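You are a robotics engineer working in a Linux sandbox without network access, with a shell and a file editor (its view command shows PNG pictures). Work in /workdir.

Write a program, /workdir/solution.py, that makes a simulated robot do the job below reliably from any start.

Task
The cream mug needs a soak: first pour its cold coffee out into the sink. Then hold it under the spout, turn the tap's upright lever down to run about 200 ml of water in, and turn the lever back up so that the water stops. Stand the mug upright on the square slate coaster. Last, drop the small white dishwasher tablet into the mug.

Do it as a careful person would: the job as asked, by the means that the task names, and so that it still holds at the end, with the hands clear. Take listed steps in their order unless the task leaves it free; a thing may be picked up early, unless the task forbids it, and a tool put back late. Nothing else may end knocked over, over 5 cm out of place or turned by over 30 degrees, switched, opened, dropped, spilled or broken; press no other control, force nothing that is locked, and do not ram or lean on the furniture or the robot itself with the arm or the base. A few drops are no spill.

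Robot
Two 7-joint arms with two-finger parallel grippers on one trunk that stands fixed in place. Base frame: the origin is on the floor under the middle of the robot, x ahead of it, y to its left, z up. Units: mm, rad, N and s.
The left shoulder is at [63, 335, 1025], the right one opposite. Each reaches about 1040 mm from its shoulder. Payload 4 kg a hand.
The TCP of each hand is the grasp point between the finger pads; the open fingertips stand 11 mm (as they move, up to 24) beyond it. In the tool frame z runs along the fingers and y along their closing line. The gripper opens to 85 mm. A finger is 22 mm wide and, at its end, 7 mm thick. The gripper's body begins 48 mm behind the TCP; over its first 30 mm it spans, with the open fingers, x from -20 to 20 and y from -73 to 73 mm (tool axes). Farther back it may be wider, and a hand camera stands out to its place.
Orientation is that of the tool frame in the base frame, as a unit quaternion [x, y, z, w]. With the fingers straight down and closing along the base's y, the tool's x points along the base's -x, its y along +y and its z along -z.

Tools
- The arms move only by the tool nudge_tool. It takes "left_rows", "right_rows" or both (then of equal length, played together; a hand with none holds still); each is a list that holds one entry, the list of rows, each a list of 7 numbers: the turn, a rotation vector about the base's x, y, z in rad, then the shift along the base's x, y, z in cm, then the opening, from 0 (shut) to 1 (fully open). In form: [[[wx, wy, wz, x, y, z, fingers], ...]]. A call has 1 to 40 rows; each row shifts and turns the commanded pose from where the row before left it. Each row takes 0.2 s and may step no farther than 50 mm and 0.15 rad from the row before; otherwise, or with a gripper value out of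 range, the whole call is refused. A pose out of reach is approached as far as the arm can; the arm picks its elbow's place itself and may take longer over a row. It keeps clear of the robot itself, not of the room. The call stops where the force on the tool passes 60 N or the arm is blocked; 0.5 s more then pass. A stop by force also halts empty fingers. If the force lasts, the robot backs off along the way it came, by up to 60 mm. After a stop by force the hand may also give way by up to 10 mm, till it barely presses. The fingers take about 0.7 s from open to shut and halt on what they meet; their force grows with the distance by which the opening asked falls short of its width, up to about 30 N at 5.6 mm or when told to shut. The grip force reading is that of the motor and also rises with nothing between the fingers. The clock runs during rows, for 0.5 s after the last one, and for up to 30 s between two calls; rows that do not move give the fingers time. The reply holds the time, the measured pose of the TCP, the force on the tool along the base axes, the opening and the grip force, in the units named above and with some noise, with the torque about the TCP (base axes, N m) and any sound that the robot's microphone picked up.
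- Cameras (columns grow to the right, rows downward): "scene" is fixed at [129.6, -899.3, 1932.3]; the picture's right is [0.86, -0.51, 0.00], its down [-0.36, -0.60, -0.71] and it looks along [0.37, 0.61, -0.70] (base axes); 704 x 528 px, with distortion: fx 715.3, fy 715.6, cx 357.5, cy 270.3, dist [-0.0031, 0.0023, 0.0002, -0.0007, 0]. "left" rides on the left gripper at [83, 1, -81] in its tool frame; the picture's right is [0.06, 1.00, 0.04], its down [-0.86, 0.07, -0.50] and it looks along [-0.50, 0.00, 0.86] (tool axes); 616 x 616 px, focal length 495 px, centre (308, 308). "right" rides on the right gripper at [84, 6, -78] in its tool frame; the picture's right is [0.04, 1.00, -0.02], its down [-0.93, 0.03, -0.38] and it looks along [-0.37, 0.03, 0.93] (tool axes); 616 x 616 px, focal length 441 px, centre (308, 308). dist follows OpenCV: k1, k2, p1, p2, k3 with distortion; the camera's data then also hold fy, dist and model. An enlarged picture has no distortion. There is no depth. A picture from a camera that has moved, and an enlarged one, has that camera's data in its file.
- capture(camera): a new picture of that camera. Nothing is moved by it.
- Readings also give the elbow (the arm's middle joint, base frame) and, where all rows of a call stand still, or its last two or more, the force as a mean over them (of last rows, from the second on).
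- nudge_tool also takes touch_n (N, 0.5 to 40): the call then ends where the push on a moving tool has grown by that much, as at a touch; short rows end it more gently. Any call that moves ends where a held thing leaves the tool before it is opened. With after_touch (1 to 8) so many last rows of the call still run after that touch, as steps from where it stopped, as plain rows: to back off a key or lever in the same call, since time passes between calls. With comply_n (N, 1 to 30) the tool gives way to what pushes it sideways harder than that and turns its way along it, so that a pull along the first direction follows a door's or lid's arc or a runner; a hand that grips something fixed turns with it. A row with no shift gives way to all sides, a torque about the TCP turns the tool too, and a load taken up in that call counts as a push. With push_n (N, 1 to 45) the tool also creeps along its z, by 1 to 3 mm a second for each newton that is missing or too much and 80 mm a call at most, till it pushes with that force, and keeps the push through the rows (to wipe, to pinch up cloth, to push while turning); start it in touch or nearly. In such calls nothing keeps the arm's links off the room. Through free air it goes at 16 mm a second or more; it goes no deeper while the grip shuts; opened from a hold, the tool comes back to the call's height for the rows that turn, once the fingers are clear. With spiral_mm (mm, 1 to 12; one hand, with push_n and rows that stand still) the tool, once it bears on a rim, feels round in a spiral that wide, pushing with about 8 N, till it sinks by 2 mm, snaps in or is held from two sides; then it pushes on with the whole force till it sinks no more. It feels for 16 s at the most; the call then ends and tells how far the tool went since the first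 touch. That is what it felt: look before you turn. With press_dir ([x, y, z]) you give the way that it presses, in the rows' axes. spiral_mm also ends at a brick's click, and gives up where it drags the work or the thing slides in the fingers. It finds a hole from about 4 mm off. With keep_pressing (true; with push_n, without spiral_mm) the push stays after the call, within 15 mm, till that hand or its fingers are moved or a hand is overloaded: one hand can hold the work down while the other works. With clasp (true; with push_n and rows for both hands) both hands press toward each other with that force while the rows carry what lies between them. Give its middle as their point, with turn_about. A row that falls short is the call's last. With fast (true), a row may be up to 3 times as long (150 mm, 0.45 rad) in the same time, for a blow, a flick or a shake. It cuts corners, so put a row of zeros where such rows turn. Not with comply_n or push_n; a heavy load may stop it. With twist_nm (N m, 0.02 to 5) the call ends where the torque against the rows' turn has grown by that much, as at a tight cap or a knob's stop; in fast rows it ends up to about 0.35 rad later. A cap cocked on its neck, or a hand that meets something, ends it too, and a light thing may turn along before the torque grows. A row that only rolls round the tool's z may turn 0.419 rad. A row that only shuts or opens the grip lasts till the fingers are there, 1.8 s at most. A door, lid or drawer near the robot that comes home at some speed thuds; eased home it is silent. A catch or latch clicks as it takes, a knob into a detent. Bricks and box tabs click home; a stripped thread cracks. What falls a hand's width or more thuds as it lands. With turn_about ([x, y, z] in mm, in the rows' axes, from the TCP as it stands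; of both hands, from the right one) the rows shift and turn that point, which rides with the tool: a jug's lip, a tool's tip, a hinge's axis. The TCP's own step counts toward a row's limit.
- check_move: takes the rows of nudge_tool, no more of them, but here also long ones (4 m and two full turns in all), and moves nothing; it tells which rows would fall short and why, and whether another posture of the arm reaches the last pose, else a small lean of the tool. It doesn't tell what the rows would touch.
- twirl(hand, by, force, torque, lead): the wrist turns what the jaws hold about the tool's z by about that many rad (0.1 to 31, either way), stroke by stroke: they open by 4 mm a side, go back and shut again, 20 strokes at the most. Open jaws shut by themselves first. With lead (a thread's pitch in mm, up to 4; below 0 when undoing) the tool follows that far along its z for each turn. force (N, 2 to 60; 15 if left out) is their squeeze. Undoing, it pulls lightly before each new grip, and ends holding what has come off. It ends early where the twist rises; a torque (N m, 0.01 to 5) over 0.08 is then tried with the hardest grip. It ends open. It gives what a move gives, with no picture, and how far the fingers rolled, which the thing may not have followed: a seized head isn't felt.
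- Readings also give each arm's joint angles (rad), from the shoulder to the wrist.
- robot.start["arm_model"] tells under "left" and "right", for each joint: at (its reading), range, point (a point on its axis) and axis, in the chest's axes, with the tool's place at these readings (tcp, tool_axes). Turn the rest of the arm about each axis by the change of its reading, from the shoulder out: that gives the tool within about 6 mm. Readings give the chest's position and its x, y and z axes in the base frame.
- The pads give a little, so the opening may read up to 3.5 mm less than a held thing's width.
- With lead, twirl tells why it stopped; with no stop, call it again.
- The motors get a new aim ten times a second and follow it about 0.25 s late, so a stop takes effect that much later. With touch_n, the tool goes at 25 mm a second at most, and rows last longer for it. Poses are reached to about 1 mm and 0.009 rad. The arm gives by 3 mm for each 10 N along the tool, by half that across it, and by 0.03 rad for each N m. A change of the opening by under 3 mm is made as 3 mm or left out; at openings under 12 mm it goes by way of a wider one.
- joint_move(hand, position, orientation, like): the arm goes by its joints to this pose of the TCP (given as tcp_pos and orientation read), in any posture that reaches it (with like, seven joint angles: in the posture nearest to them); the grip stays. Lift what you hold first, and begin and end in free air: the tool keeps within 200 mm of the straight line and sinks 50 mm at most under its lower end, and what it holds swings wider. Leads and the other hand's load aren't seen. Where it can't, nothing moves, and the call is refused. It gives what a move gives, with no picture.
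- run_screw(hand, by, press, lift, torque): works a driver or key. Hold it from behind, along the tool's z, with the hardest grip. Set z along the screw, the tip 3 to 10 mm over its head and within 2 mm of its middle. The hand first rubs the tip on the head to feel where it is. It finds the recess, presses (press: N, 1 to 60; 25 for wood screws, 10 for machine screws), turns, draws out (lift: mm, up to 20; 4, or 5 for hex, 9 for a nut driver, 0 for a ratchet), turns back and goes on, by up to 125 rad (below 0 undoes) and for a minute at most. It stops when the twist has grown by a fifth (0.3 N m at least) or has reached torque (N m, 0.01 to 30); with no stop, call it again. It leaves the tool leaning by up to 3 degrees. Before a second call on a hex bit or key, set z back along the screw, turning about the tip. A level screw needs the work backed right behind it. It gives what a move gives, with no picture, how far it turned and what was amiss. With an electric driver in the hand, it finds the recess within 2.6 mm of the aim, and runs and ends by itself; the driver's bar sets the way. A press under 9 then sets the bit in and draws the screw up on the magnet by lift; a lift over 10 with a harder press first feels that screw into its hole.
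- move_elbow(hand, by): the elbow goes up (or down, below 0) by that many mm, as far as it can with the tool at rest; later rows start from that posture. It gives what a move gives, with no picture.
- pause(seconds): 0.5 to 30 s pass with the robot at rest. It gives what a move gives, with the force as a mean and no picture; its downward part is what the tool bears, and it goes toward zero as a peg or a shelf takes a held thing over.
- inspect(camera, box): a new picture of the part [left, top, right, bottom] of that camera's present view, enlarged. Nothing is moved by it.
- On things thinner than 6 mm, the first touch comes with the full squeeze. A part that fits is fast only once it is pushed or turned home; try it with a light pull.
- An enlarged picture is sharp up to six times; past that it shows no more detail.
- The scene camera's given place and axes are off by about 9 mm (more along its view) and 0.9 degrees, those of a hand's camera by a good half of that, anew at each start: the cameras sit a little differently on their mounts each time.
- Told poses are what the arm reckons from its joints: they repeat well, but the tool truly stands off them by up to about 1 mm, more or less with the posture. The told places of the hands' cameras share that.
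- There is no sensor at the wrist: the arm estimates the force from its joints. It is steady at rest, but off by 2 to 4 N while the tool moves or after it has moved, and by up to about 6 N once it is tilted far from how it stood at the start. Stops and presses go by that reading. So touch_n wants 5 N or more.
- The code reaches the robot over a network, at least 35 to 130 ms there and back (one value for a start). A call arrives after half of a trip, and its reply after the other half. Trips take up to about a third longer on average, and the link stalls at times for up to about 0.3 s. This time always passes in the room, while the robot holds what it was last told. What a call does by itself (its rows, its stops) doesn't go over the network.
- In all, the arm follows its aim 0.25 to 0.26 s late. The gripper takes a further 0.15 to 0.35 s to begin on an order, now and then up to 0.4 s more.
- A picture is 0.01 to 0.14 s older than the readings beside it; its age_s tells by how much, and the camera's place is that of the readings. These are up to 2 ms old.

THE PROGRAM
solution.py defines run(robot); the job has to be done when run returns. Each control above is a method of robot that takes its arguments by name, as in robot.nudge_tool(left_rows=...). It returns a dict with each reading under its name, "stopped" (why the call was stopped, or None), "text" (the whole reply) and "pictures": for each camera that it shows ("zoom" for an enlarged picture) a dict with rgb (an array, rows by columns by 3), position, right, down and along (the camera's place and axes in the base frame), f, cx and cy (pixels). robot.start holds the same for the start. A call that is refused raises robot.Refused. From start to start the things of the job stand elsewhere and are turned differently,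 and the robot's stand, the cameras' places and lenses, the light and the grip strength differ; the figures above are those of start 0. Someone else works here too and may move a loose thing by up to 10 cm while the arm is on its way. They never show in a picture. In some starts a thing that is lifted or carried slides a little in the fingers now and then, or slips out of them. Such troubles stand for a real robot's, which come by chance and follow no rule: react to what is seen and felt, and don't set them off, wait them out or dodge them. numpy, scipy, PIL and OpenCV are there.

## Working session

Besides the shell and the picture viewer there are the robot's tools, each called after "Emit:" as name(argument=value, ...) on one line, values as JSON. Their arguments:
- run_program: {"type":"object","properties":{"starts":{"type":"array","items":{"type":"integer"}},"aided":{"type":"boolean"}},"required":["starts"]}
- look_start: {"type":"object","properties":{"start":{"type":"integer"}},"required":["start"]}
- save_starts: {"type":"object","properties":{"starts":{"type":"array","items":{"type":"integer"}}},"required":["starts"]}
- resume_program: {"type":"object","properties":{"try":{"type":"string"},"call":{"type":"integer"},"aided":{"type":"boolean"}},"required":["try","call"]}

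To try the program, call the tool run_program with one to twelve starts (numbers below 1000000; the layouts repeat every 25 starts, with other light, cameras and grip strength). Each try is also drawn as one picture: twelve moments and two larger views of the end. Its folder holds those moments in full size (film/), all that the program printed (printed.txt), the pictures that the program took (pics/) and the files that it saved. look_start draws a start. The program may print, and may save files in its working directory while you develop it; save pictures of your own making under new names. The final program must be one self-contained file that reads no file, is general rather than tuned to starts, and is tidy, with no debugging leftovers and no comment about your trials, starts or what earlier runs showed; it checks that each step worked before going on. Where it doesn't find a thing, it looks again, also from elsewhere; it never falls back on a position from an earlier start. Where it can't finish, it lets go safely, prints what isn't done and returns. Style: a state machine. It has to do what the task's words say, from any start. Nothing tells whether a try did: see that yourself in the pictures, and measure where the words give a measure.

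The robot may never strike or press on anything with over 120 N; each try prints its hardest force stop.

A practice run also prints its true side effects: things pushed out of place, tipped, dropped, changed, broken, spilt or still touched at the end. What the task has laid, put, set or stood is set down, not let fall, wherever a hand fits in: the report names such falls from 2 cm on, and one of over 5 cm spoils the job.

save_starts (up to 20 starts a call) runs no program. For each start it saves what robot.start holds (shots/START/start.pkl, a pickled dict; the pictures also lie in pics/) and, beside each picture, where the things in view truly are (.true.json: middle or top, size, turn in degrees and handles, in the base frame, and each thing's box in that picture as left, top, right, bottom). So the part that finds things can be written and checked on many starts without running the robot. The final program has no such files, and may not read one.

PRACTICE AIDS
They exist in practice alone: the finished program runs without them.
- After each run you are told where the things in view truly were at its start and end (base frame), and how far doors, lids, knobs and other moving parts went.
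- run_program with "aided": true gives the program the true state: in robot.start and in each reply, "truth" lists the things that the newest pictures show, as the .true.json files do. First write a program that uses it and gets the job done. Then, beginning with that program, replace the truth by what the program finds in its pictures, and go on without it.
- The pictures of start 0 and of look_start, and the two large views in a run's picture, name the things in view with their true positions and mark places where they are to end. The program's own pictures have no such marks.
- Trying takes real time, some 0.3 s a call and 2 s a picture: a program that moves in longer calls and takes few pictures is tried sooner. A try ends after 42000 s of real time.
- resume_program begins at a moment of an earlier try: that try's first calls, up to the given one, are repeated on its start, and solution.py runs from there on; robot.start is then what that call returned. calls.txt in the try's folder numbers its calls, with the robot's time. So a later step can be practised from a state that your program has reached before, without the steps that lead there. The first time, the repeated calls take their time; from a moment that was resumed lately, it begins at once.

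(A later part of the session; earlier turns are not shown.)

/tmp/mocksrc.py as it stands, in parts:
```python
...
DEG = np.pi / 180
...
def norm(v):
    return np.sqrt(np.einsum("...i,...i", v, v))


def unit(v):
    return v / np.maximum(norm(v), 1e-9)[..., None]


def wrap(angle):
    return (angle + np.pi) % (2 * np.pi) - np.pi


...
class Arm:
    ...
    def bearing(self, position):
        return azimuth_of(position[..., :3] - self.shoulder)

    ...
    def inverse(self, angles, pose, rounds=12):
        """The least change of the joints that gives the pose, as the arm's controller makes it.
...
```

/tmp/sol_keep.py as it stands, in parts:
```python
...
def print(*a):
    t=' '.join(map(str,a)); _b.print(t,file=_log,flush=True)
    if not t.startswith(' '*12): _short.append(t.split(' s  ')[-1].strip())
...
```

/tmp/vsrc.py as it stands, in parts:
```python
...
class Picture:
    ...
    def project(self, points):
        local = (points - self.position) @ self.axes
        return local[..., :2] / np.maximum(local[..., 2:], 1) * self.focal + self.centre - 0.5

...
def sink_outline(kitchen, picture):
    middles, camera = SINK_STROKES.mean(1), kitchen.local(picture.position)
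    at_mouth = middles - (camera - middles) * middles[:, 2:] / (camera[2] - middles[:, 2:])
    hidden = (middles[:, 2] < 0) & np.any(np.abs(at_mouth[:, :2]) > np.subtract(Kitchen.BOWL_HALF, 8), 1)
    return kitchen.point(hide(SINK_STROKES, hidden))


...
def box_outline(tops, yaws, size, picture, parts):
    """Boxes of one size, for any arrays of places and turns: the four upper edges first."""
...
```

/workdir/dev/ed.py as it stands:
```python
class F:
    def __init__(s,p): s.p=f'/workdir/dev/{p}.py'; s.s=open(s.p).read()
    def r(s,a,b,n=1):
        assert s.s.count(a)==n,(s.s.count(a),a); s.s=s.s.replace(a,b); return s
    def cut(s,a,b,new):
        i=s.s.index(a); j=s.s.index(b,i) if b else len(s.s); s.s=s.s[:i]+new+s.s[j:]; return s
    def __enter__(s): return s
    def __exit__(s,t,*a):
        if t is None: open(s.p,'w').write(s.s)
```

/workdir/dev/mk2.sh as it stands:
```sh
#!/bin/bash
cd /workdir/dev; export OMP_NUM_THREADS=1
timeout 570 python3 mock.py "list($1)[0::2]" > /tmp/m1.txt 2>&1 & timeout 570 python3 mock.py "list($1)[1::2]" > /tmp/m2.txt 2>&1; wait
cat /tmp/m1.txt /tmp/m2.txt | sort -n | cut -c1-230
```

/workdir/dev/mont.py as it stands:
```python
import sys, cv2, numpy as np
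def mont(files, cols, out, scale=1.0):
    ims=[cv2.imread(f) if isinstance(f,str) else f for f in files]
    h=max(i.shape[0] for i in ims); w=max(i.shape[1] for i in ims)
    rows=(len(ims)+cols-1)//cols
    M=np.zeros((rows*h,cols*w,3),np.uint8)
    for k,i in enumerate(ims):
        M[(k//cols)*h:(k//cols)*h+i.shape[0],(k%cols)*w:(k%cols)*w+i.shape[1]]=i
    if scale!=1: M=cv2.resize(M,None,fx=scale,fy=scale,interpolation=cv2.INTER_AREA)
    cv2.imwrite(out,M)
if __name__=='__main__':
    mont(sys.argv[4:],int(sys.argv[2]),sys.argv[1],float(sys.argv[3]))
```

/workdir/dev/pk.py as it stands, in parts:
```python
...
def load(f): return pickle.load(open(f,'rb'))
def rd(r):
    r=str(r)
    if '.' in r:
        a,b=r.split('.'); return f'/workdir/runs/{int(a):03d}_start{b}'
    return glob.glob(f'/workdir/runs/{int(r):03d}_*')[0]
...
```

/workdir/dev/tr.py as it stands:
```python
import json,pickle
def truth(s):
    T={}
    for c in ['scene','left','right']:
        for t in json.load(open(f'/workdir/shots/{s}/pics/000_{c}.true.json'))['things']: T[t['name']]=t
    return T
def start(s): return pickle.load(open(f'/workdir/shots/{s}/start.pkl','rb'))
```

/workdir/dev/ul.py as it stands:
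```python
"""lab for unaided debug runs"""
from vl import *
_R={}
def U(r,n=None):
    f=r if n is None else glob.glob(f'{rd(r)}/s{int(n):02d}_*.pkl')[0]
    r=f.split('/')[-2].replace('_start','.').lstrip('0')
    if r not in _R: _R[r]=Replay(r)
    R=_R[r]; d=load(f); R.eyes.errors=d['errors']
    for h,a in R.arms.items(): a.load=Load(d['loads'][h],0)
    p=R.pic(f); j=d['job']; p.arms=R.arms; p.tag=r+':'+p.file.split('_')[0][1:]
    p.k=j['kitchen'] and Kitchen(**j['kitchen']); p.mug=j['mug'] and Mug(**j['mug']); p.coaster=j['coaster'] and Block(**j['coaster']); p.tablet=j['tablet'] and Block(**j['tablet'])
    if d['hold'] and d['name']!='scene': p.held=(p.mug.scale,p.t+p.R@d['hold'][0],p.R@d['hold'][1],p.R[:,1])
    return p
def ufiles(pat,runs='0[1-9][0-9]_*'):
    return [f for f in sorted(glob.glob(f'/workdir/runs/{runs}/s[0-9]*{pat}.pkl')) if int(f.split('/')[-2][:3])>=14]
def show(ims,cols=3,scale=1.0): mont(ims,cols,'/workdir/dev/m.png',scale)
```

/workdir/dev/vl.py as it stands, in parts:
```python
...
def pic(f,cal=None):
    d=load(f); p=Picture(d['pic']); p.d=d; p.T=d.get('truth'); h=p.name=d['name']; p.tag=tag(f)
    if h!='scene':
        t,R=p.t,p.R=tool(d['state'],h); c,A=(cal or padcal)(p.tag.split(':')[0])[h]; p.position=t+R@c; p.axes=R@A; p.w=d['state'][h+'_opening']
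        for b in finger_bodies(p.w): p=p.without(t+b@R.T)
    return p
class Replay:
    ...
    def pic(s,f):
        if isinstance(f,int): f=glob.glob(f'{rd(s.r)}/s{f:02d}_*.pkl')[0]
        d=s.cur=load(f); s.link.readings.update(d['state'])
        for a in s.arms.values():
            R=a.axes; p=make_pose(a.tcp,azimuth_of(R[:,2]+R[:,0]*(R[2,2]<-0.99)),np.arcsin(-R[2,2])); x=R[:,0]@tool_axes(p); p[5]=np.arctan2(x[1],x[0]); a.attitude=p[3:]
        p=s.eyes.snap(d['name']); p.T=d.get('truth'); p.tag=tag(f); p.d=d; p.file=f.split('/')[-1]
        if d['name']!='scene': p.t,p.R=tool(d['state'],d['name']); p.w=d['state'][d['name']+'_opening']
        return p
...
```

Emit:
resume_program(try="028_start172", call=144)

```text
start 172: the program ran to its end; ended at 404 s after 44 calls; force stops 1, the hardest at 76 N; side effects: spilled 162 ml or g; mug is still touched; something was spilt; picture: runs/033_start172/film.png
truly, at the start (base frame, mm): mug middle [574.0, -516.0, 933.0], turned -173.0 degrees; sink bowl middle [745.0, 26.0, 733.0], turned -89.0 degrees; slate coaster middle [896.0, -330.0, 889.0], turned -127.0 degrees; dishwasher tablet middle [563.0, -292.0, 894.0], turned -48.0 degrees
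truly, at the end (base frame, mm): mug middle [728.0, -493.0, 1177.0], turned -39.0 degrees; sink bowl middle [745.0, 26.0, 733.0], turned -89.0 degrees; slate coaster middle [896.0, -330.0, 889.0], turned -127.0 degrees; dishwasher tablet middle [563.0, -292.0, 894.0], turned -48.0 degrees; kettle lid middle [856.0, -788.0, 1095.0], turned to -0.0 degrees (shut 0.0, open 82.0); sponge middle [961.0, -614.0, 902.0]; kettle middle [855.0, -816.0, 997.0], turned -89.0 degrees; dishwasher tablet tray middle [535.0, -745.0, 896.0], turned -80.0 degrees
truly, parts that move: tap spout turns from 0 (shut) to 60 (open) degrees: 0 at the start, 0 to 0 on the way, 0 at the end; kettle lid turns from 0 (shut) to 82 (open) degrees: -0 at the start, -0 to -0 on the way, -0 at the end; kettle switch turns from 0 (shut) to 14 (open) degrees: 0 at the start, 0 to 0 on the way, 0 at the end
 1.5 [-0.271 -0.033 -0.293  1.883  0.679  0.07  -0.709] [-0.079  0.631 -0.221]
18 0.8 [-0.188 -0.031 -0.204  1.883  0.539  0.063 -0.562] [ 0.331 -0.881 -0.721]
        [-0.19  -0.033 -0.206  1.883  0.543  0.065 -0.564] [ 0.231 -0.481 -0.621]
        [-0.19  -0.033 -0.206  1.883  0.543  0.065 -0.564] [ 0.231 -0.481 -0.721]
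        [-0.19  -0.033 -0.206  1.883  0.543  0.065 -0.564] [ 0.231 -0.481 -0.721]
        [-0.19  -0.033 -0.206  1.883  0.543  0.065 -0.564] [ 0.231 -0.481 -0.621]
       381.4 [ 638.4 -328.  1255.9] [ 0.7 -0.5 -3.7]
     inside 0.88 0.63 [-0.077 -0.458  0.569] [-0.014 -0.182] 193 0.15
19 1.7 [-0.115 -0.033 -0.127  1.883  0.428  0.063 -0.443] [ 0.041 -0.393 -0.42 ]
20 1.0 [-0.033 -0.033 -0.042  1.881  0.309  0.063 -0.319] [ 0.55  -0.405 -0.719]
21 0.7 [ 0.028 -0.035  0.023  1.878  0.225  0.065 -0.23 ] [ 0.16   0.184 -0.618]
        [ 0.058 -0.033  0.049  1.88   0.188  0.061 -0.19 ] [ 0.76   2.984 -0.318]
        [ 0.054 -0.033  0.045  1.88   0.192  0.061 -0.195] [ 0.66   3.084 -0.218]
        [ 0.051 -0.035  0.044  1.878  0.195  0.065 -0.199] [0.56  1.484 0.182]
        [ 0.056 -0.035  0.054  1.878  0.183  0.065 -0.187] [ 0.56  -1.516 -0.418]
       389.4 [ 641.1 -331.4 1258.2] [ 0.9 -1.5 -4.4]
     no level
22 1.7 [ 0.106 -0.031  0.106  1.88   0.113  0.061 -0.115] [ 0.534 -1.716 -0.293]
23 0.8 [ 0.119 -0.03   0.122  1.881  0.094  0.058 -0.098] [ 0.208 -4.216 -0.567]
24 0.8 [ 0.117 -0.024  0.126  1.88   0.093  0.054 -0.094] [ 0.482 -7.016 -0.241]
25 0.8 [ 0.106 -0.021  0.127  1.876  0.099  0.052 -0.099] [  0.857 -14.316   1.285]
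26 0.8 [ 0.094  0.     0.138  1.871  0.115  0.033 -0.112] [  3.253 -27.516   2.088]
        [ 0.164  0.007  0.086  1.864  0.206  0.031 -0.187] [ 5.053 52.384  5.488]
        [ 0.241  0.01   0.037  1.866  0.162  0.037 -0.145] [ -6.647 127.984   0.588]
        [ 0.389  0.007 -0.044  1.869  0.098  0.044 -0.096] [-52.847 256.084  -1.412]
        [-0.106  0.019  0.293  1.826 -0.035  0.105  0.009] [ -33.047 -237.316   -7.012]
       397.9 [ 618.1 -567.2 1241. ] [ -8.1 -55.7 -12.5]
     no lip
27 3.2 [-0.014  0.065  0.216  1.731  0.211  0.199 -0.166] [   3.35  -148.716    5.791]
28 0.8 [-0.003  0.087  0.225  1.737  0.23   0.175 -0.19 ] [   3.095 -148.416    5.246]
29 0.8 [ 0.003  0.112  0.234  1.733  0.239  0.154 -0.206] [   3.44  -148.716    6.201]
30 0.8 [ 0.031  0.159  0.267  1.733  0.264  0.11  -0.244] [   2.73  -148.216    5.411]
31 0.8 [ 0.051  0.208  0.291  1.726  0.267  0.068 -0.265] [   3.42  -148.416    6.321]
```

```bash
cd /workdir/dev && python3 r3.py "
    def pose_of(q):
        t,R,_,_=a.forward(np.array(q,float)); p=make_pose(t,azimuth_of(R[:,2]),np.arcsin(-R[2,2])); return p
    def dwell(p,tag):
        e=[]
        for j in range(5):
            L.call('pause',seconds=0.5+0.07*j); e.append(round(float(norm(a.tcp-p[:3])),1))
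            if e[-1]>7: break
        q=a.reading('joint angles'); t,_,pts,ax=a.forward(q)
        print(tag,q,round(np.linalg.svd(a.jacobian(t,pts,ax))[1][-1]),e)
    home=[0,0.3,0,1.62,0,0,0]
    for q2,q6 in ((.3,0),(.2,0),(.15,0),(.1,0),(.1,-.1),(.15,-.15),(.1,.1),(0,.3),(0,.2),(0,.13),(0,-.3),(0,-.2),(0,-.13),(-.1,.15),(-.1,-.15),(-.2,0),(-.3,0)):
        p=pose_of([0,q2,0,1.92-q2-q6,0,q6,0]); L.call('joint_move',hand='right',position=p[:3].tolist(),like=[0,q2,0,1.92-q2-q6,0,q6,0],orientation=Rotation.from_matrix(tool_axes(p)).as_quat().tolist()); a.attitude=p[3:]
        p=a.pose; a.send([[0,0,0,0,0,0.1],[0,0,0,0,0,-0.1]]); dwell(p,(q2,q6))
"
```

```text
(no output)
```

Emit:
resume_program(try="028_start172", call=144)

```text
start 172: the program crashed; ended at 359 s after 1 calls; force stops 0; side effects: mug is still touched; picture: runs/034_start172/film.png
truly, at the start (base frame, mm): mug middle [574.0, -516.0, 933.0], turned -173.0 degrees; sink bowl middle [745.0, 26.0, 733.0], turned -89.0 degrees; slate coaster middle [896.0, -330.0, 889.0], turned -127.0 degrees; dishwasher tablet middle [563.0, -292.0, 894.0], turned -48.0 degrees
truly, at the end (base frame, mm): mug middle [595.0, -285.0, 1198.0], turned -45.0 degrees; sink bowl middle [745.0, 26.0, 733.0], turned -89.0 degrees; slate coaster middle [896.0, -330.0, 889.0], turned -127.0 degrees; dishwasher tablet middle [563.0, -292.0, 894.0], turned -48.0 degrees; tap spout middle [896.0, 28.0, 1151.0], turned to 0.0 degrees (shut 0.0, open 60.0)
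truly, parts that move: tap spout turns from 0 (shut) to 60 (open) degrees: 0 at the start, 0 to 0 on the way, 0 at the end
Traceback (most recent call last):
  File "solution.py", line 275, in call
    reply = getattr(self.robot, control)(**arguments)
Refused: it found no way there; nothing moved

The above exception was the direct cause of the following exception:

Traceback (most recent call last):
  File "solution.py", line 1651, in run
    p=pose_of([0,q2,0,1.92-q2-q6,0,q6,0]); L.call('joint_move',hand='right',position=p[:3].tolist(),like=[0,q2,0,1.92-q2-q6,0,q6,0],orientation=Rotation.from_matrix(tool_axes(p)).as_quat().tolist()); a.attitude=p[3:]
                                           ~~~~~~^^^^^^^^^^^^^^^^^^^^^^^^^^^^^^^^^^^^^^^^^^^^^^^^^^^^^^^^^^^^^^^^^^^^^^^^^^^^^^^^^^^^^^^^^^^^^^^^^^^^^^^^^^^^^^^^^^^^^^^^^^^^^^^^^^^^^^^^^^^^^^^^^^^^^
  File "solution.py", line 277, in call
    raise Setback(f"{control} was refused: {refusal}") from refusal
<run_path>.Setback: joint_move was refused: it found no way there; nothing moved
```

```bash
cd /workdir/dev && python3 r3.py "
    def pose_of(q):
        t,R,_,_=a.forward(np.array(q,float)); p=make_pose(t,azimuth_of(R[:,2]),np.arcsin(-R[2,2])); return p
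    def dwell(p,tag):
        e=[]
        for j in range(5):
            L.call('pause',seconds=0.5+0.07*j); e.append(round(float(norm(a.tcp-p[:3])),1))
            if e[-1]>7: break
        q=a.reading('joint angles'); t,_,pts,ax=a.forward(q)
        print(tag,q,round(np.linalg.svd(a.jacobian(t,pts,ax))[1][-1]),e)
    a.follow([P[:34]])
    for q2,q6 in ((.3,0),(.2,0),(.15,0),(.1,0),(.1,-.1),(.15,-.15),(.1,.1),(0,.3),(0,.2),(0,.13),(0,-.3),(0,-.2),(0,-.13),(-.1,.15),(-.1,-.15),(-.2,0),(-.3,0)):
        q=[0,q2,0,1.92-q2-q6,0,q6,0]; p=pose_of(q)
        try: L.call('joint_move',hand='right',position=p[:3].tolist(),like=q,orientation=Rotation.from_matrix(tool_axes(p)).as_quat().tolist()); a.attitude=p[3:]
        except Setback: print('refused'); a.go(p)
        p=a.pose; a.send([[0,0,0,0,0,0.1],[0,0,0,0,0,-0.1]]); dwell(p,(q2,q6))
"
```

```text
(no output)
```

Emit:
resume_program(try="028_start172", call=144)

```text
start 172: the program ran to its end; ended at 512 s after 120 calls; force stops 0; side effects: spilled 12 ml or g; mug is still touched; something was spilt; picture: runs/035_start172/film.png
truly, at the start (base frame, mm): mug middle [574.0, -516.0, 933.0], turned -173.0 degrees; sink bowl middle [745.0, 26.0, 733.0], turned -89.0 degrees; slate coaster middle [896.0, -330.0, 889.0], turned -127.0 degrees; dishwasher tablet middle [563.0, -292.0, 894.0], turned -48.0 degrees
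truly, at the end (base frame, mm): mug middle [539.0, -336.0, 1193.0], turned -26.0 degrees; sink bowl middle [745.0, 26.0, 733.0], turned -89.0 degrees; slate coaster middle [896.0, -330.0, 889.0], turned -127.0 degrees; dishwasher tablet middle [563.0, -292.0, 894.0], turned -48.0 degrees
truly, parts that move: tap spout turns from 0 (shut) to 60 (open) degrees: 0 at the start, 0 to 0 on the way, 0 at the end; tap lever turns from 0 (shut) to 40 (open) degrees: 0 at the start, 0 to 0 on the way, 0 at the end
(0.3, 0) [ 0.01  0.3   0.01  1.62 -0.08  0.    0.07] 36 [0.4, 0.4, 0.4, 0.4, 0.4]
(0.2, 0) [ 0.01  0.2   0.01  1.72 -0.07  0.    0.07] 25 [0.3, 0.3, 0.3, 0.3, 0.3]
(0.15, 0) [ 0.01  0.15  0.01  1.77 -0.07 -0.    0.07] 19 [0.4, 1.4, 1.2, 2.0, 1.5]
(0.1, 0) [ 0.03  0.1   0.04  1.82 -0.07 -0.    0.07] 12 [1.3, 1.0, 0.9, 2.9, 1.1]
(0.1, -0.1) [ 0.    0.1   0.    1.92 -0.05 -0.1   0.05] 16 [0.7, 0.7, 0.7, 0.7, 0.7]
(0.15, -0.15) [-0.02  0.15 -0.02  1.92 -0.04 -0.15  0.04] 24 [1.6, 1.3, 1.4, 1.3, 1.4]
(0.1, 0.1) [ 0.05  0.1   0.06  1.72 -0.04  0.1   0.03] 16 [0.5, 0.5, 0.5, 0.4, 0.4]
(0, 0.3) [ 0.08 -0.    0.07  1.62  0.01  0.3  -0.01] 29 [0.8, 0.7, 0.7, 0.7, 0.7]
(0, 0.2) [ 0.07 -0.    0.07  1.72  0.02  0.2  -0.02] 20 [1.1, 1.1, 1.1, 1.1, 1.1]
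(0, 0.13) [ 0.07 -0.    0.07  1.79  0.02  0.13 -0.02] 13 [0.6, 0.7, 0.7, 0.6, 0.7]
(0, -0.3) [ 0.06 -0.    0.06  2.22 -0.01 -0.3   0.01] 27 [0.4, 0.4, 0.4, 0.4, 0.4]
(0, -0.2) [ 0.06 -0.    0.06  2.12 -0.02 -0.2   0.02] 18 [0.3, 0.4, 0.4, 0.4, 0.4]
(0, -0.13) [ 0.06 -0.    0.06  2.05 -0.03 -0.13  0.03] 12 [0.5, 0.5, 0.4, 0.5, 0.5]
(-0.1, 0.15) [-0.03 -0.1  -0.02  1.87 -0.03  0.15  0.03] 19 [1.8, 2.3, 1.2, 1.2, 3.7]
(-0.1, -0.15) [ 0.03 -0.1   0.03  2.17 -0.03 -0.15  0.03] 18 [0.7, 0.7, 2.1, 1.9, 1.1]
(-0.2, 0) [-0.01 -0.2  -0.    2.12 -0.04  0.    0.04] 26 [0.7, 0.6, 0.7, 0.5, 0.1]
(-0.3, 0) [-0.01 -0.3  -0.01  2.22 -0.04 -0.    0.04] 38 [0.7, 0.7, 0.7, 0.7, 0.7]
```

```bash
cd /workdir/dev && python3 r3.py "
    def pose_of(q):
        t,R,_,_=a.forward(np.array(q,float)); p=make_pose(t,azimuth_of(R[:,2]),np.arcsin(-R[2,2])); return p
    def dwell(p,tag):
        e=[]
        for j in range(5):
            L.call('pause',seconds=0.5+0.07*j); e.append(round(float(norm(a.tcp-p[:3])),1))
            if e[-1]>7: break
        q=a.reading('joint angles'); t,_,pts,ax=a.forward(q)
        print(tag,q,round(np.linalg.svd(a.jacobian(t,pts,ax))[1][-1]),e)
    a.follow([P[:34]])
    for q2,q6,q3,q5 in ((.35,0,0,0),(.25,0,0,0),(.2,-.17,0,0),(0,-.26,0,0),(-.2,-.17,0,0),(-.26,0,0,0),(-.36,0,0,0),(-.2,.17,0,0),(0,.26,0,0),(.2,.17,0,0),(.35,0,0,.8),(.35,0,0,1.3),(.35,0,0,1.5),(.35,0.06,0,1.57),(.35,-0.1,0,1.57),(.35,0,0,1.7),(.35,0,0,0),(0,.5,0,0),(0,.5,1.2,0),(0,.5,1.45,0),(0.05,.5,1.57,0),(0.12,.5,1.57,0)):
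        q=[q3,q2,q3,1.92-q2*np.cos(q3)-q6*np.cos(q5),q5,q6,-q5]; p=pose_of(q)
        try: L.call('joint_move',hand='right',position=p[:3].tolist(),like=q,orientation=Rotation.from_matrix(tool_axes(p)).as_quat().tolist()); a.attitude=p[3:]
        except Setback: print('refused'); a.go(p)
        p=a.pose; a.send([[0,0,0,0,0.8,0.5],[0,0,0,0,-0.8,-0.5]]); dwell(p,(q2,q6,q3,q5))
"
```

```text
(no output)
```

Emit:
resume_program(try="028_start172", call=144)

```text
start 172: the program ran to its end; ended at 579 s after 155 calls; force stops 0; side effects: mug is still touched; picture: runs/036_start172/film.png
truly, at the start (base frame, mm): mug middle [574.0, -516.0, 933.0], turned -173.0 degrees; sink bowl middle [745.0, 26.0, 733.0], turned -89.0 degrees; slate coaster middle [896.0, -330.0, 889.0], turned -127.0 degrees; dishwasher tablet middle [563.0, -292.0, 894.0], turned -48.0 degrees
truly, at the end (base frame, mm): mug middle [690.0, -282.0, 1344.0], turned -28.0 degrees; sink bowl middle [745.0, 26.0, 733.0], turned -89.0 degrees; slate coaster middle [896.0, -330.0, 889.0], turned -127.0 degrees; dishwasher tablet middle [563.0, -292.0, 894.0], turned -48.0 degrees; tap spout middle [896.0, 28.0, 1151.0], turned to 0.0 degrees (shut 0.0, open 60.0)
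truly, parts that move: tap spout turns from 0 (shut) to 60 (open) degrees: 0 at the start, 0 to 0 on the way, 0 at the end; tap lever turns from 0 (shut) to 40 (open) degrees: 0 at the start, 0 to 0 on the way, 0 at the end
(0.35, 0, 0, 0) [ 0.    0.35  0.    1.57 -0.03  0.    0.02] 41 [0.9, 0.9, 0.9, 0.9, 0.9]
(0.25, 0, 0, 0) [ 0.01  0.25  0.01  1.67 -0.03  0.    0.02] 30 [0.6, 0.6, 0.6, 0.6, 0.6]
(0.2, -0.17, 0, 0) [-0.01  0.2  -0.01  1.89 -0.02 -0.17  0.02] 29 [0.5, 0.6, 0.6, 0.6, 0.6]
(0, -0.26, 0, 0) [-0.02  0.   -0.02  2.18 -0.01 -0.26  0.01] 24 [0.8, 0.8, 0.8, 0.8, 0.8]
(-0.2, -0.17, 0, 0) [-0.02 -0.2  -0.01  2.29  0.02 -0.17 -0.02] 28 [0.5, 0.5, 0.5, 0.5, 0.5]
(-0.26, 0, 0, 0) [-0.   -0.26 -0.    2.18  0.02  0.   -0.02] 33 [0.5, 0.4, 0.3, 0.3, 0.3]
(-0.36, 0, 0, 0) [-0.01 -0.36 -0.01  2.28  0.02  0.   -0.02] 45 [1.0, 1.0, 1.0, 1.0, 1.0]
(-0.2, 0.17, 0, 0) [ 0.01 -0.2   0.01  1.95  0.01  0.17 -0.01] 31 [0.6, 0.5, 0.5, 0.5, 0.5]
(0, 0.26, 0, 0) [ 0.02 -0.    0.03  1.66 -0.01  0.26  0.01] 25 [0.6, 0.6, 0.6, 0.6, 0.6]
(0.2, 0.17, 0, 0) [ 0.04  0.2   0.04  1.55 -0.02  0.17  0.01] 32 [2.2, 2.2, 2.2, 2.2, 2.2]
(0.35, 0, 0, 0.8) [ 0.    0.35  0.    1.57  0.34  0.   -0.34] 37 [0.6, 0.4, 0.4, 0.4, 0.4]
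(0.35, 0, 0, 1.3) [ 0.    0.35  0.    1.57  0.34  0.   -0.34] 38 [0.2, 0.2, 0.2, 0.2, 0.2]
(0.35, 0, 0, 1.5) [ 0.    0.35  0.    1.57  0.34  0.   -0.34] 38 [0.6, 0.6, 0.6, 0.6, 0.6]
(0.35, 0.06, 0, 1.57) [ 0.02  0.35  0.02  1.57  1.41  0.06 -1.44] 8 [0.9, 0.9, 0.9, 0.9, 0.9]
(0.35, -0.1, 0, 1.57) [ 0.01  0.35  0.01  1.57  1.58 -0.1  -1.55] 10 [0.8, 0.8, 0.8, 0.8, 0.8]
(0.35, 0, 0, 1.7) [ 0.14  0.35  0.2   1.57  1.65 -0.07 -1.7 ] 7 [1.0, 1.1, 1.0, 1.0, 1.0]
(0.35, 0, 0, 0) [-0.04  0.35 -0.06  1.57  1.38  0.02 -1.36] 7 [0.7, 0.7, 0.7, 0.7, 0.7]
(0, 0.5, 0, 0) [-0.07  0.   -0.07  1.41  0.01  0.51 -0.01] 48 [0.5, 0.5, 0.5, 0.5, 0.5]
(0, 0.5, 1.2, 0) [ 0.64  0.01  0.63  1.41  0.01  0.51 -0.02] 45 [0.5, 0.6, 0.5, 0.5, 0.6]
(0, 0.5, 1.45, 0) [ 1.13  0.01  1.13  1.41  0.    0.51 -0.01] 32 [0.4, 0.5, 0.5, 0.5, 0.5]
(0.05, 0.5, 1.57, 0) [ 1.51  0.03  1.48  1.42  0.08  0.51 -0.11] 14 [0.9, 0.9, 0.9, 0.9, 0.9]
(0.12, 0.5, 1.57, 0) [ 1.57  0.13  1.58  1.42 -0.03  0.5  -0.1 ] 34 [0.9, 0.9, 0.9, 0.9, 0.9]
```

```bash
cd /workdir/dev && cat > e8.py <<'EOF'
from ed import F
with F('p2_arm') as f:
    f.r('''    BRISK, SMOOTH, SLOW =''','''    STEADY = 0.25                   # rad to keep off the singular posture with upper arm upright and wrist straight
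    BRISK, SMOOTH, SLOW =''')
    f.r('''        twist = np.abs(wrap(poses[..., 3] - self.bearing(wrist)))
        able = ((slack > 1.5) & (near > 0) & (bend < 110 * DEG) & (twist < 150 * DEG)
                & (np.abs(self.bearing(wrist)) < 125 * DEG) & (norm(wrist[..., :2]) > 220))
''','''        lean = np.arccos(np.clip(unit(elbow - self.shoulder)[..., 2], -1, 1))
        twist = np.abs(wrap(poses[..., 3] - self.bearing(wrist)))
        able = ((slack > 1.5) & (near > 0) & (bend < 110 * DEG) & (np.hypot(lean, bend) > self.STEADY + 0.03)
                & (twist < 150 * DEG) & (np.abs(self.bearing(wrist)) < 125 * DEG) & (norm(wrist[..., :2]) > 220))
''')
    f.r('''        for pose in poses:
            after, elbow, error = self.inverse(angles, pose)
            step, angles = np.abs(after - angles).max(), after
            if error > 2.5 or step > 0.7 or np.any(np.abs(angles) > most):
''','''        least = min(self.STEADY, norm(angles[[1, 5]]) - 0.02)
        for pose in poses:
            after, elbow, error = self.inverse(angles, pose)
            step, angles = np.abs(after - angles).max(), after
            if error > 2.5 or step > 0.7 or np.any(np.abs(angles) > most) or norm(angles[[1, 5]]) < least:
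''')
with F('p5_job') as f:
    f.r('(0.25, -0.3))','(0.32, -0.34))')
EOF
python3 e8.py; cat pk.py; sed -n 1,267p p3_vision.py
```

```text
import sys,pickle,cv2,glob
from mont import mont
def load(f): return pickle.load(open(f,'rb'))
def rd(r):
    r=str(r)
    if '.' in r:
        a,b=r.split('.'); return f'/workdir/runs/{int(a):03d}_start{b}'
    return glob.glob(f'/workdir/runs/{int(r):03d}_*')[0]
def get(r,n): return load(glob.glob(f'{rd(r)}/s{int(n):02d}_*.pkl')[0])
if __name__=='__main__':
    ims=[]; r=sys.argv[1]
    for n in sys.argv[4:]:
        if ':' in n: r,n=n.split(':')
        i=get(r,n)['pic']['rgb'][...,::-1].copy(); cv2.putText(i,f'{r}:{n}',(5,22),0,0.8,(255,255,0),2); ims.append(i)
    mont(ims,int(sys.argv[2]),'/workdir/dev/m.png',float(sys.argv[3]))
# -------------------------------------------------------------------------------------- vision
# Things are found by their outlines. An outline is an array (..., n, 2, 3) of short strokes in
# the base frame; a stroke that is hidden from the camera is NaN.

class Picture:
    """A picture without distortion, its camera, and its edges."""
    DIRECTIONS = 12

    def __init__(self, data, camera="scene"):
        self.camera, self.pads = camera, None
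        self.position = np.array(data["position"], float)
        self.axes = np.column_stack([data["right"], data["down"], data["along"]])
        self.focal, self.centre = np.array([data["f"], data.get("fy", data["f"])]), np.array([data["cx"], data["cy"]])
        self.rgb = np.ascontiguousarray(data["rgb"])
        if data.get("dist") is not None:
            lens = np.vstack([np.column_stack([np.diag(self.focal), self.centre]), UP])
            self.rgb = cv2.undistort(self.rgb, lens, np.array(data["dist"], float))
        self.size = np.array(self.rgb.shape[1::-1])
        self.free = self.whole = np.pad(np.ones(self.size[::-1] - 8, np.uint8), 4)
        # Log brightness and two colour contrasts, so that an edge counts alike in light and shade.
        mix = np.array([[0.35, 1.6, 0.45], [0.5, -1.6, 0.45], [0.15, 0, -0.9]], np.float32)
        self.tones = cv2.GaussianBlur(np.log(self.rgb.astype(np.float32) + 20) @ mix, (0, 0), 0.8)
        self.tones[..., 1:] = cv2.GaussianBlur(self.tones[..., 1:], (0, 0), 0.9)
        self.slopes = [cv2.Sobel(self.tones, -1, *order, scale=1 / 8) for order in ((1, 0), (0, 1))]
        self.grain = max(float(np.percentile(np.hypot(*map(norm, self.slopes))[::3, ::3], 40)), 0.004)
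        self.edge_maps = {}

    def correct(self, error):
        """Shifts and turns the camera, along and about its own axes."""
        self.position, self.axes = self.position + self.axes @ error[:3], self.axes @ rotation(error[3:])

    def project(self, points):
        local = (points - self.position) @ self.axes
        return local[..., :2] / np.maximum(local[..., 2:], 1) * self.focal + self.centre - 0.5

    def cast(self, pixels, height):
        """Where the rays through these pixels meet a level."""
        slants = (pixels + 0.5 - self.centre) / self.focal
        rays = slants @ self.axes[:, :2].T + self.axes[:, 2]
        return self.position + rays * (height - self.position[2]) / np.minimum(rays[..., 2:], -1e-3)

    def index(self, pixels):
        whole = np.clip(np.nan_to_num(pixels) + 0.5, 0, self.size - 1).astype(np.int32)
        return whole[..., 1], whole[..., 0]

    def sees(self, points):
        return self.free[self.index(self.project(points))] > 0

    def without(self, bodies, free=None):
        """The same picture, less what lies behind these bodies; a body is a set of points that enclose it."""
        rest = copy.copy(self)
        rest.free = (self.free if free is None else free).copy()
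        for points in bodies:
            if np.min((points - self.position) @ self.axes[:, 2]) > 3:
                corners = np.clip(self.project(points), -9000, 9000).reshape(-1, 2).astype(np.int32)
                cv2.fillConvexPoly(rest.free, cv2.convexHull(corners), 0)
        return rest

    @staticmethod
    def sample(image, pixels):
        places = np.nan_to_num(pixels).astype(np.float32).reshape(len(pixels), -1, 2)
        values = cv2.remap(image, places, None, cv2.INTER_LINEAR, borderMode=cv2.BORDER_REPLICATE)
        return values.reshape(pixels.shape[:-1] + (3,))

    def tone(self, points):
        """The tones at any array of points; NaN where they are out of view."""
        index = self.index(self.project(points))
        return np.where(self.free[index][..., None] > 0, self.tones[index], np.nan)

    def strokes(self, outline):
        """Each stroke's middle and normal in the picture, and whether it is in view."""
        ends = self.project(outline)
        middles, along = ends.mean(-2), np.nan_to_num(unit(ends[..., 1, :] - ends[..., 0, :]))
        return middles, along[..., ::-1] * (1, -1), self.free[self.index(middles)] > 0

    def slack(self, length, points):
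        """The number of pixels, from 1 to 5, that this length spans at these points."""
        return int(np.clip(round(length * self.focal[0] / np.median(norm(points - self.position))), 1, 5))

    def edge_map(self, slack):
        """For each direction and pixel, from 0 to 255, how plainly such an edge lies within so many pixels."""
        if not self.edge_maps:
            self.edge_maps[0], (y, x) = [], np.mgrid[-4:5, -4:5]
            for angle in np.arange(self.DIRECTIONS) * np.pi / self.DIRECTIONS:
                c, s = float(np.cos(angle)), float(np.sin(angle))
                streak = np.exp(-(x * c + y * s) ** 2 / 0.6 - (y * c - x * s) ** 2 / 14)
                across, along = (norm(cv2.filter2D(a * self.slopes[0] + b * self.slopes[1], -1, streak / streak.sum()))
                                 for a, b in ((c, s), (-s, c)))
                edge = np.maximum(across - 1.5 * along - 0.5 * self.grain, 0)
                self.edge_maps[0].append(np.rint(255 * edge / (edge + 2 * self.grain)).astype(np.uint8))
        if slack not in self.edge_maps:
            self.edge_maps[slack] = np.array([
                cv2.GaussianBlur(cv2.dilate(edge, np.ones((2 * slack - 1,) * 2)), (0, 0), slack / 2)
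                for edge in self.edge_maps[0]])
        return self.edge_maps[slack]

    def match(self, outlines, slack):
        """How plainly the picture shows each stroke, from 0 to 1; NaN for those out of view."""
        middles, normals, seen = self.strokes(outlines)
        direction = np.rint(azimuth_of(normals) * self.DIRECTIONS / np.pi).astype(int) % self.DIRECTIONS
        return np.where(seen, self.edge_map(slack)[(direction, *self.index(middles))] / 255, np.nan)

    def nearest_edges(self, outline, reach):
        """For each stroke: the edge that it most likely belongs to, its normal, and the trust in it."""
        middles, normals, seen = self.strokes(outline)
        offsets = np.arange(-reach - 1, reach + 1.1, 0.25)
        along = np.arange(-2, 3)[:, None] * (normals[:, ::-1] * (1, -1))[:, None, None]
        places = middles[:, None, None] + offsets[:, None, None] * normals[:, None, None] + along
        edge = norm(sum(self.sample(slope, places).mean(2) * normals[:, i, None, None]
                        for i, slope in enumerate(self.slopes)))
        edge = ndimage.gaussian_filter1d(edge, 2, axis=1)
        peaks = (edge == ndimage.maximum_filter1d(edge, 5, axis=1)) & (np.abs(offsets) <= reach)
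        trust = peaks * edge ** 2 / (edge ** 2 + (2 * self.grain) ** 2)
        pick = np.argmax(trust * edge ** 0.3 * np.exp(-(offsets / reach) ** 2), 1)
        return middles + offsets[pick, None] * normals, normals, seen * trust[np.arange(len(pick)), pick]


def plainness(matches, least=0.5):
    """The mean of the strokes' matches; it is less where under the given share of them is in view."""
    return np.nansum(matches, -1) / np.maximum(np.isfinite(matches).sum(-1), least * matches.shape[-1])


def median(values, axis=0):
    """The median of the values that are in view; NaN if none is."""
    return np.ma.filled(np.ma.median(np.ma.masked_invalid(values), axis), np.nan)


def fit(pictures, outline, guess, spread, reaches=(6, 4, 2.5, 2), start=None):
    """The values that lay outline(values, picture) on the edges; the spread is how far each may be off its guess."""
    guess, spread = np.array(guess, float), np.array(spread, float)
    change = 0 * guess if start is None else (start - guess) / spread
    for reach in reaches:
        found = [picture.nearest_edges(outline(guess + spread * change, picture), reach) for picture in pictures]
        edges, normals, trust = map(np.concatenate, zip(*found))

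        def misses(step):
            middles = [picture.strokes(outline(guess + spread * (change + step), picture))[0] for picture in pictures]
            return ((np.concatenate(middles) - edges) * normals).sum(1)

        miss = misses(0)
        slopes = np.column_stack([(misses(step) - miss) / 0.01 for step in 0.01 * np.eye(len(guess))])
        usable = np.isfinite(slopes).all(1)
        miss, slopes, trust, step = miss[usable], slopes[usable], trust[usable], 0 * change
        for tolerance in np.geomspace(reach, 0.3 * reach, 6):
            weighted = slopes.T * trust / (1 + ((miss + slopes @ step) / tolerance) ** 2) ** 2
            step = -np.linalg.solve(weighted @ slopes + 2 * np.eye(len(guess)), weighted @ miss + 2 * change)
        change += step
    return guess + spread * change


def path_strokes(corners, parts=1):
    """Strokes along a line through the corners (..., k, 3), so many to each side."""
    start, side = corners[..., :-1, None, None, :], np.diff(corners, axis=-2)[..., None, None, :]
    shares = (np.arange(parts)[:, None] + (0.25, 0.75)) / parts
    return (start + side * shares[..., None]).reshape(corners.shape[:-2] + (-1, 2, 3))


def ring_strokes(count):
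    """Strokes round the unit circle about the z axis."""
    return heading(2 * np.pi / count * (np.arange(count)[:, None] + (-0.1, 0.1)))


def tube_strokes(middle, radius, picture):
    """Both sides of a round bar, as the camera sees them, from strokes along its middle."""
    along = unit(np.diff(middle, axis=-2))
    side = np.cross(along, picture.position - middle)
    nearness = np.minimum(radius / np.maximum(norm(side), 1e-6), 1)[..., None]
    middle = middle + radius * nearness * np.cross(unit(side), along)
    side = radius * np.sqrt(1 - nearness ** 2) * unit(side)
    return np.concatenate([middle + side, middle - side], -3)


def hide(outline, hidden):
    return np.where(hidden[..., None, None], np.nan, outline)


# The hands' own cameras

@dataclass
class Mount:
    """A hand camera's place and axes in the tool frame."""
    position: np.ndarray
    axes: np.ndarray


def fingertip(opening):
    """How far the fingertips stand beyond the TCP."""
    return np.sqrt(57.2 ** 2 - (opening / 2 - 5.6) ** 2) - 32.7


def pad_outline(opening):
    """The edges of the two finger pads, in the tool frame."""
    edges = (((-11, 0.2, -35), (-11, 0.2, -4), 10), ((-7, 0.2, 0), (7, 0.2, 0), 5),
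             ((11, 1.6, -36), (11, 1.6, -4), 10), ((11, 6.7, -36), (11, 6.7, -4), 10),
             ((11, 1.6, -37.5), (11, 6.7, -37.5), 4), ((10.3, 1.6, -2.3), (10.3, 6.7, -2.3), 4))
    pad = np.concatenate([path_strokes(np.array([a, b]), parts) for a, b, parts in edges])
    pad += (0, opening / 2, fingertip(opening))
    return np.concatenate([pad, pad * (1, -1, 1)])


def finger_bodies(opening):
    """Sets of points in the tool frame that enclose the parts of the fingers."""
    half, tip = opening / 2, fingertip(opening)
    pad = [(x, half + y, tip + z) for x in (-12, 12) for y in (-0.8, 8) for z in (1, -39)]
    link = [(x, half + y, tip + z) for x in (-8, 8) for y, z in ((2, -7), (14, -7), (24, -50), (-1, -50))]
    knuckle = [(x, *place) for x in (-20, 20) for place in (
        (half - 1, tip - 42), (half + 10, tip - 38), (half + 30, tip - 50), (72, -90), (4, -90))]
    return [np.array(part) * (1, side, 1) for part in (pad, link, knuckle) for side in (1, -1)]


# The sink

def rounded_strokes(front, back, half_width, radius, height):
    """Strokes round a level rectangle with rounded corners."""
    u, v = np.array([back - radius, front + radius]), half_width - radius
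    arcs = [np.array([*middle, height]) + radius * heading((quarter + np.linspace(0, 1, 4)) * np.pi / 2)
            for quarter, middle in enumerate(((u[0], v), (u[1], v), (u[1], -v), (u[0], -v)))]
    sides = [path_strokes(np.array([arcs[i - 1][-1], arcs[i][0]]), 14) for i in range(4)]
    return np.concatenate([*map(path_strokes, arcs), *sides])


SINK_RIM, SINK_MOUTH = (-224.8, 282.5, 205.1, 17.0, 4.3), (-187.8, 187.8, 171.9, 45.7, 2.6)
SINK_STROKES = np.concatenate([rounded_strokes(*SINK_RIM), rounded_strokes(*SINK_MOUTH),
                               rounded_strokes(-168.5, 168.5, 151.3, 34.7, -164.2),
                               44.8 * ring_strokes(16) + (29.6, 0, -167.3)])


def sink_outline(kitchen, picture):
    middles, camera = SINK_STROKES.mean(1), kitchen.local(picture.position)
    at_mouth = middles - (camera - middles) * middles[:, 2:] / (camera[2] - middles[:, 2:])
    hidden = (middles[:, 2] < 0) & np.any(np.abs(at_mouth[:, :2]) > np.subtract(Kitchen.BOWL_HALF, 8), 1)
    return kitchen.point(hide(SINK_STROKES, hidden))


def peaks(scores, count, size):
    """The indices of the highest local maxima, best first."""
    tops = np.flatnonzero(scores == ndimage.maximum_filter(scores, size))
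    return [np.unravel_index(tops[i], scores.shape) for i, in best(-scores.flat[tops], count)]


def find_sink(picture):
    """The kitchen as well as one picture tells it, or None. It takes the worktop's height to go with its scale."""
    def kitchen_at(values):
        return Kitchen(np.array([*values[:2], Kitchen.HEIGHT * values[3]]), *values[2:4])

    cell, yaws, scales = 6.0, np.arange(-80, 81, 2.5) * DEG, (0.94, 0.97, 1.0, 1.03, 1.06)
    ahead, aside = np.arange(200, 1400, cell), np.arange(-800, 800, cell)
    grid = np.stack(np.meshgrid(ahead, aside, Kitchen.HEIGHT, indexing="ij"), -1)
    scores = np.zeros((len(yaws), len(scales)) + grid.shape[:2], np.float32)
    for yaw, score in zip(yaws, scores):
        # Mean edges along lines of either direction, summed over the sides of the rim and the bowl.
        edges = [picture.match((grid + np.outer((-3, 3), way)) @ rotation(UP * yaw).T, 2) for way in np.eye(3)[:2]]
        lines = [ndimage.uniform_filter1d(np.nan_to_num(edges[axis], nan=0.2), 50, axis) for axis in (0, 1)]
        for (i, scale), (front, back, half, _, _) in itertools.product(enumerate(scales), (SINK_RIM, SINK_MOUTH)):
            size = scale * (picture.position[2] - Kitchen.HEIGHT) / (picture.position[2] - Kitchen.HEIGHT * scale)
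            for axis, offset in ((0, front), (0, back), (1, half), (1, -half)):
                score[i] += np.roll(lines[1 - axis], -round(offset * size / cell), axis)
    found = []
    for i, j, u, v in peaks(scores, 6, (7, 5, 7, 7)):
        middle = picture.cast(picture.project(rotation(UP * yaws[i]) @ grid[u, v, 0]), Kitchen.HEIGHT * scales[j])
        kitchen = kitchen_at(fit([picture], lambda values, _: sink_outline(kitchen_at(values), picture),
                                 (*middle[:2], yaws[i], scales[j]), (20, 20, 0.05, 0.03), (6, 4, 3)))
        found.append((plainness(picture.match(sink_outline(kitchen, picture), 2), 0.7), kitchen))
    score, kitchen = max(found, key=lambda pair: pair[0])
    return kitchen if score > 0.47 else None
```

```bash
cd /workdir/dev && ./mk2.sh "range(25)"
```

```text
0 yaw 1 t 269 cpu 17 picks 3 jm 5 br 0 M 3046 gap 27 short 0 water 184 right az 40 pitch 0   The job is done. []
1 yaw -1 t 277 cpu 15 picks 3 jm 6 br 1 M 3187 gap 25 short 0 water 183 right az 40 pitch 0   The job is done. []
2 yaw -2 t 273 cpu 16 picks 3 jm 6 br 0 M 3130 gap 28 short 0 water 203 right az 43 pitch 0   The job is done. []
3 yaw 6 t 241 cpu 12 picks 3 jm 5 br 0 M 3269 gap 27 short 0 water 201 right az 28 pitch 0   The job is done. []
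4 yaw 2 t 331 cpu 22 picks 4 jm 6 br 0 M 3248 gap 27 short 0 water 184 right az 37 pitch 0   The job is done. []
5 yaw 40 t 292 cpu 14 picks 3 jm 4 br 1 M 3194 gap 19 short 0 water 206 left az 40 pitch 0  STAND The job is done. []
6 yaw 43 t 255 cpu 8 picks 3 jm 2 br 0 M 2879 gap 26 short 0 water 206 left az 40 pitch 0  STAND The job is done. []
7 yaw 47 t 334 cpu 12 picks 4 jm 5 br 1 M 2953 gap 16 short 0 water 206 left az 31 pitch 0  STAND The job is done. []
8 yaw 7 t 293 cpu 18 picks 4 jm 6 br 0 M 3269 gap 27 short 0 water 184 right az 31 pitch 0   The job is done. []
9 yaw 43 t 258 cpu 9 picks 3 jm 3 br 0 M 2865 gap 24 short 0 water 206 left az 40 pitch 0  STAND The job is done. []
10 yaw -2 t 309 cpu 23 picks 4 jm 4 br 0 M 3027 gap 21 short 0 water 203 right az 43 pitch 0   The job is done. []
11 yaw 49 t 331 cpu 16 picks 3 jm 6 br 1 M 2752 gap 26 short 0 water 206 left az 43 pitch 0  STAND The job is done. []
12 yaw -38 t 256 cpu 12 picks 3 jm 4 br 1 M 2329 gap 20 short 0 water 204 right az 43 pitch 0  STAND The job is done. []
13 yaw -5 t 313 cpu 18 picks 4 jm 4 br 1 M 3046 gap 5 short 0 water 203 right az 43 pitch 0   The job is done. []
14 yaw 1 t 270 cpu 15 picks 3 jm 7 br 0 M 3107 gap 27 short 0 water 202 right az 40 pitch 0   The job is done. []
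15 yaw 6 t 262 cpu 14 picks 3 jm 4 br 0 M 3274 gap 27 short 0 water 202 right az 31 pitch 0   The job is done. []
16 yaw 41 t 288 cpu 11 picks 3 jm 4 br 0 M 2982 gap 24 short 0 water 205 left az 34 pitch 0  STAND The job is done. []
17 yaw 1 t 274 cpu 14 picks 3 jm 4 br 0 M 3247 gap 22 short 0 water 184 right az 37 pitch 0   The job is done. []
18 yaw 5 t 251 cpu 15 picks 3 jm 3 br 1 M 3203 gap 18 short 0 water 202 right az 34 pitch 0   The job is done. []
19 yaw 3 t 319 cpu 21 picks 4 jm 5 br 0 M 3098 gap 24 short 0 water 183 right az 43 pitch 0   The job is done. []
20 yaw -7 t 291 cpu 16 picks 3 jm 7 br 0 M 3038 gap 20 short 0 water 183 right az 46 pitch 0   The job is done. []
21 yaw 5 t 313 cpu 24 picks 4 jm 5 br 0 M 3118 gap 5 short 0 water 184 right az 40 pitch 0   The job is done. []
22 yaw 1 t 315 cpu 21 picks 4 jm 5 br 0 M 3016 gap 26 short 0 water 184 right az 43 pitch 0   The job is done. []
23 yaw 52 t 293 cpu 10 picks 3 jm 5 br 0 M 2607 gap 23 short 0 water 204 left az 43 pitch 5  STAND The job is done. []
24 yaw 43 t 301 cpu 21 picks 3 jm 4 br 1 M 3125 gap 24 short 2 water 206 left az 34 pitch 0  STAND The job is done. []
```

```bash
cd /workdir/dev && grep -n "^def " vl.py; cat > a2.py <<'EOF'
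from ul import *
ps=[U('28.172',n) for n in (3,6,9,19)]; last=U('28.172',58); k=last.k; ims=[]
print(load(glob.glob(rd('28.172')+'/s58_*')[0])['errors'])
R=_R=Replay('28.172'); R.eyes.errors=load(glob.glob(rd('28.172')+'/s58_*')[0])['errors']
for n in (3,9):
    p=R.pic(glob.glob(rd('28.172')+f'/s{n:02d}_*')[0]); im=cv2.resize((p.rgb[...,::-1]*(0.5+0.5*p.free[...,None])).astype(np.uint8),None,fx=2,fy=2,interpolation=cv2.INTER_CUBIC)
    c=last.coaster
    for o in (sink_outline(k,p),box_outline(c.top,c.yaw,c.size,p,8)):
        for s in p.project(o):
            if np.isfinite(s).all(): cv2.line(im,*[tuple(np.rint((e*2+.5)*16).astype(int).tolist()) for e in s],(255,255,0),1,cv2.LINE_AA,4)
    ims.append(im[300:,:1000])
show(ims,2)
EOF
python3 a2.py
```

```text
7:def note(*a): NOTES.append(a)
12:def tool(st,h): return np.array(st[h+'_tcp_pos'],float),Rotation.from_quat(st[h+'_orientation']).as_matrix()
13:def tk(T):
15:def tmug(T):
18:def tblock(T,n):
20:def files(pat,runs=None):
22:def tag(f): return f.split('/')[-2].replace('_start','.').lstrip('0')+':'+f.split('/')[-1][1:3]
23:def draw(p,outs,label='',box=None,z=1):
33:def padcal(r):
47:def pic(f,cal=None):
66:def surveyed(r):
{'left': array([ 3.7,  2.2, -1.3, -0. ,  0. ,  0. ]), 'right': array([-0.9,  2.4,  2.6,  0. ,  0. , -0. ]), 'scene': array([  3.5,  -0.7, -12.1,   0. ,  -0. ,   0. ])}
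```

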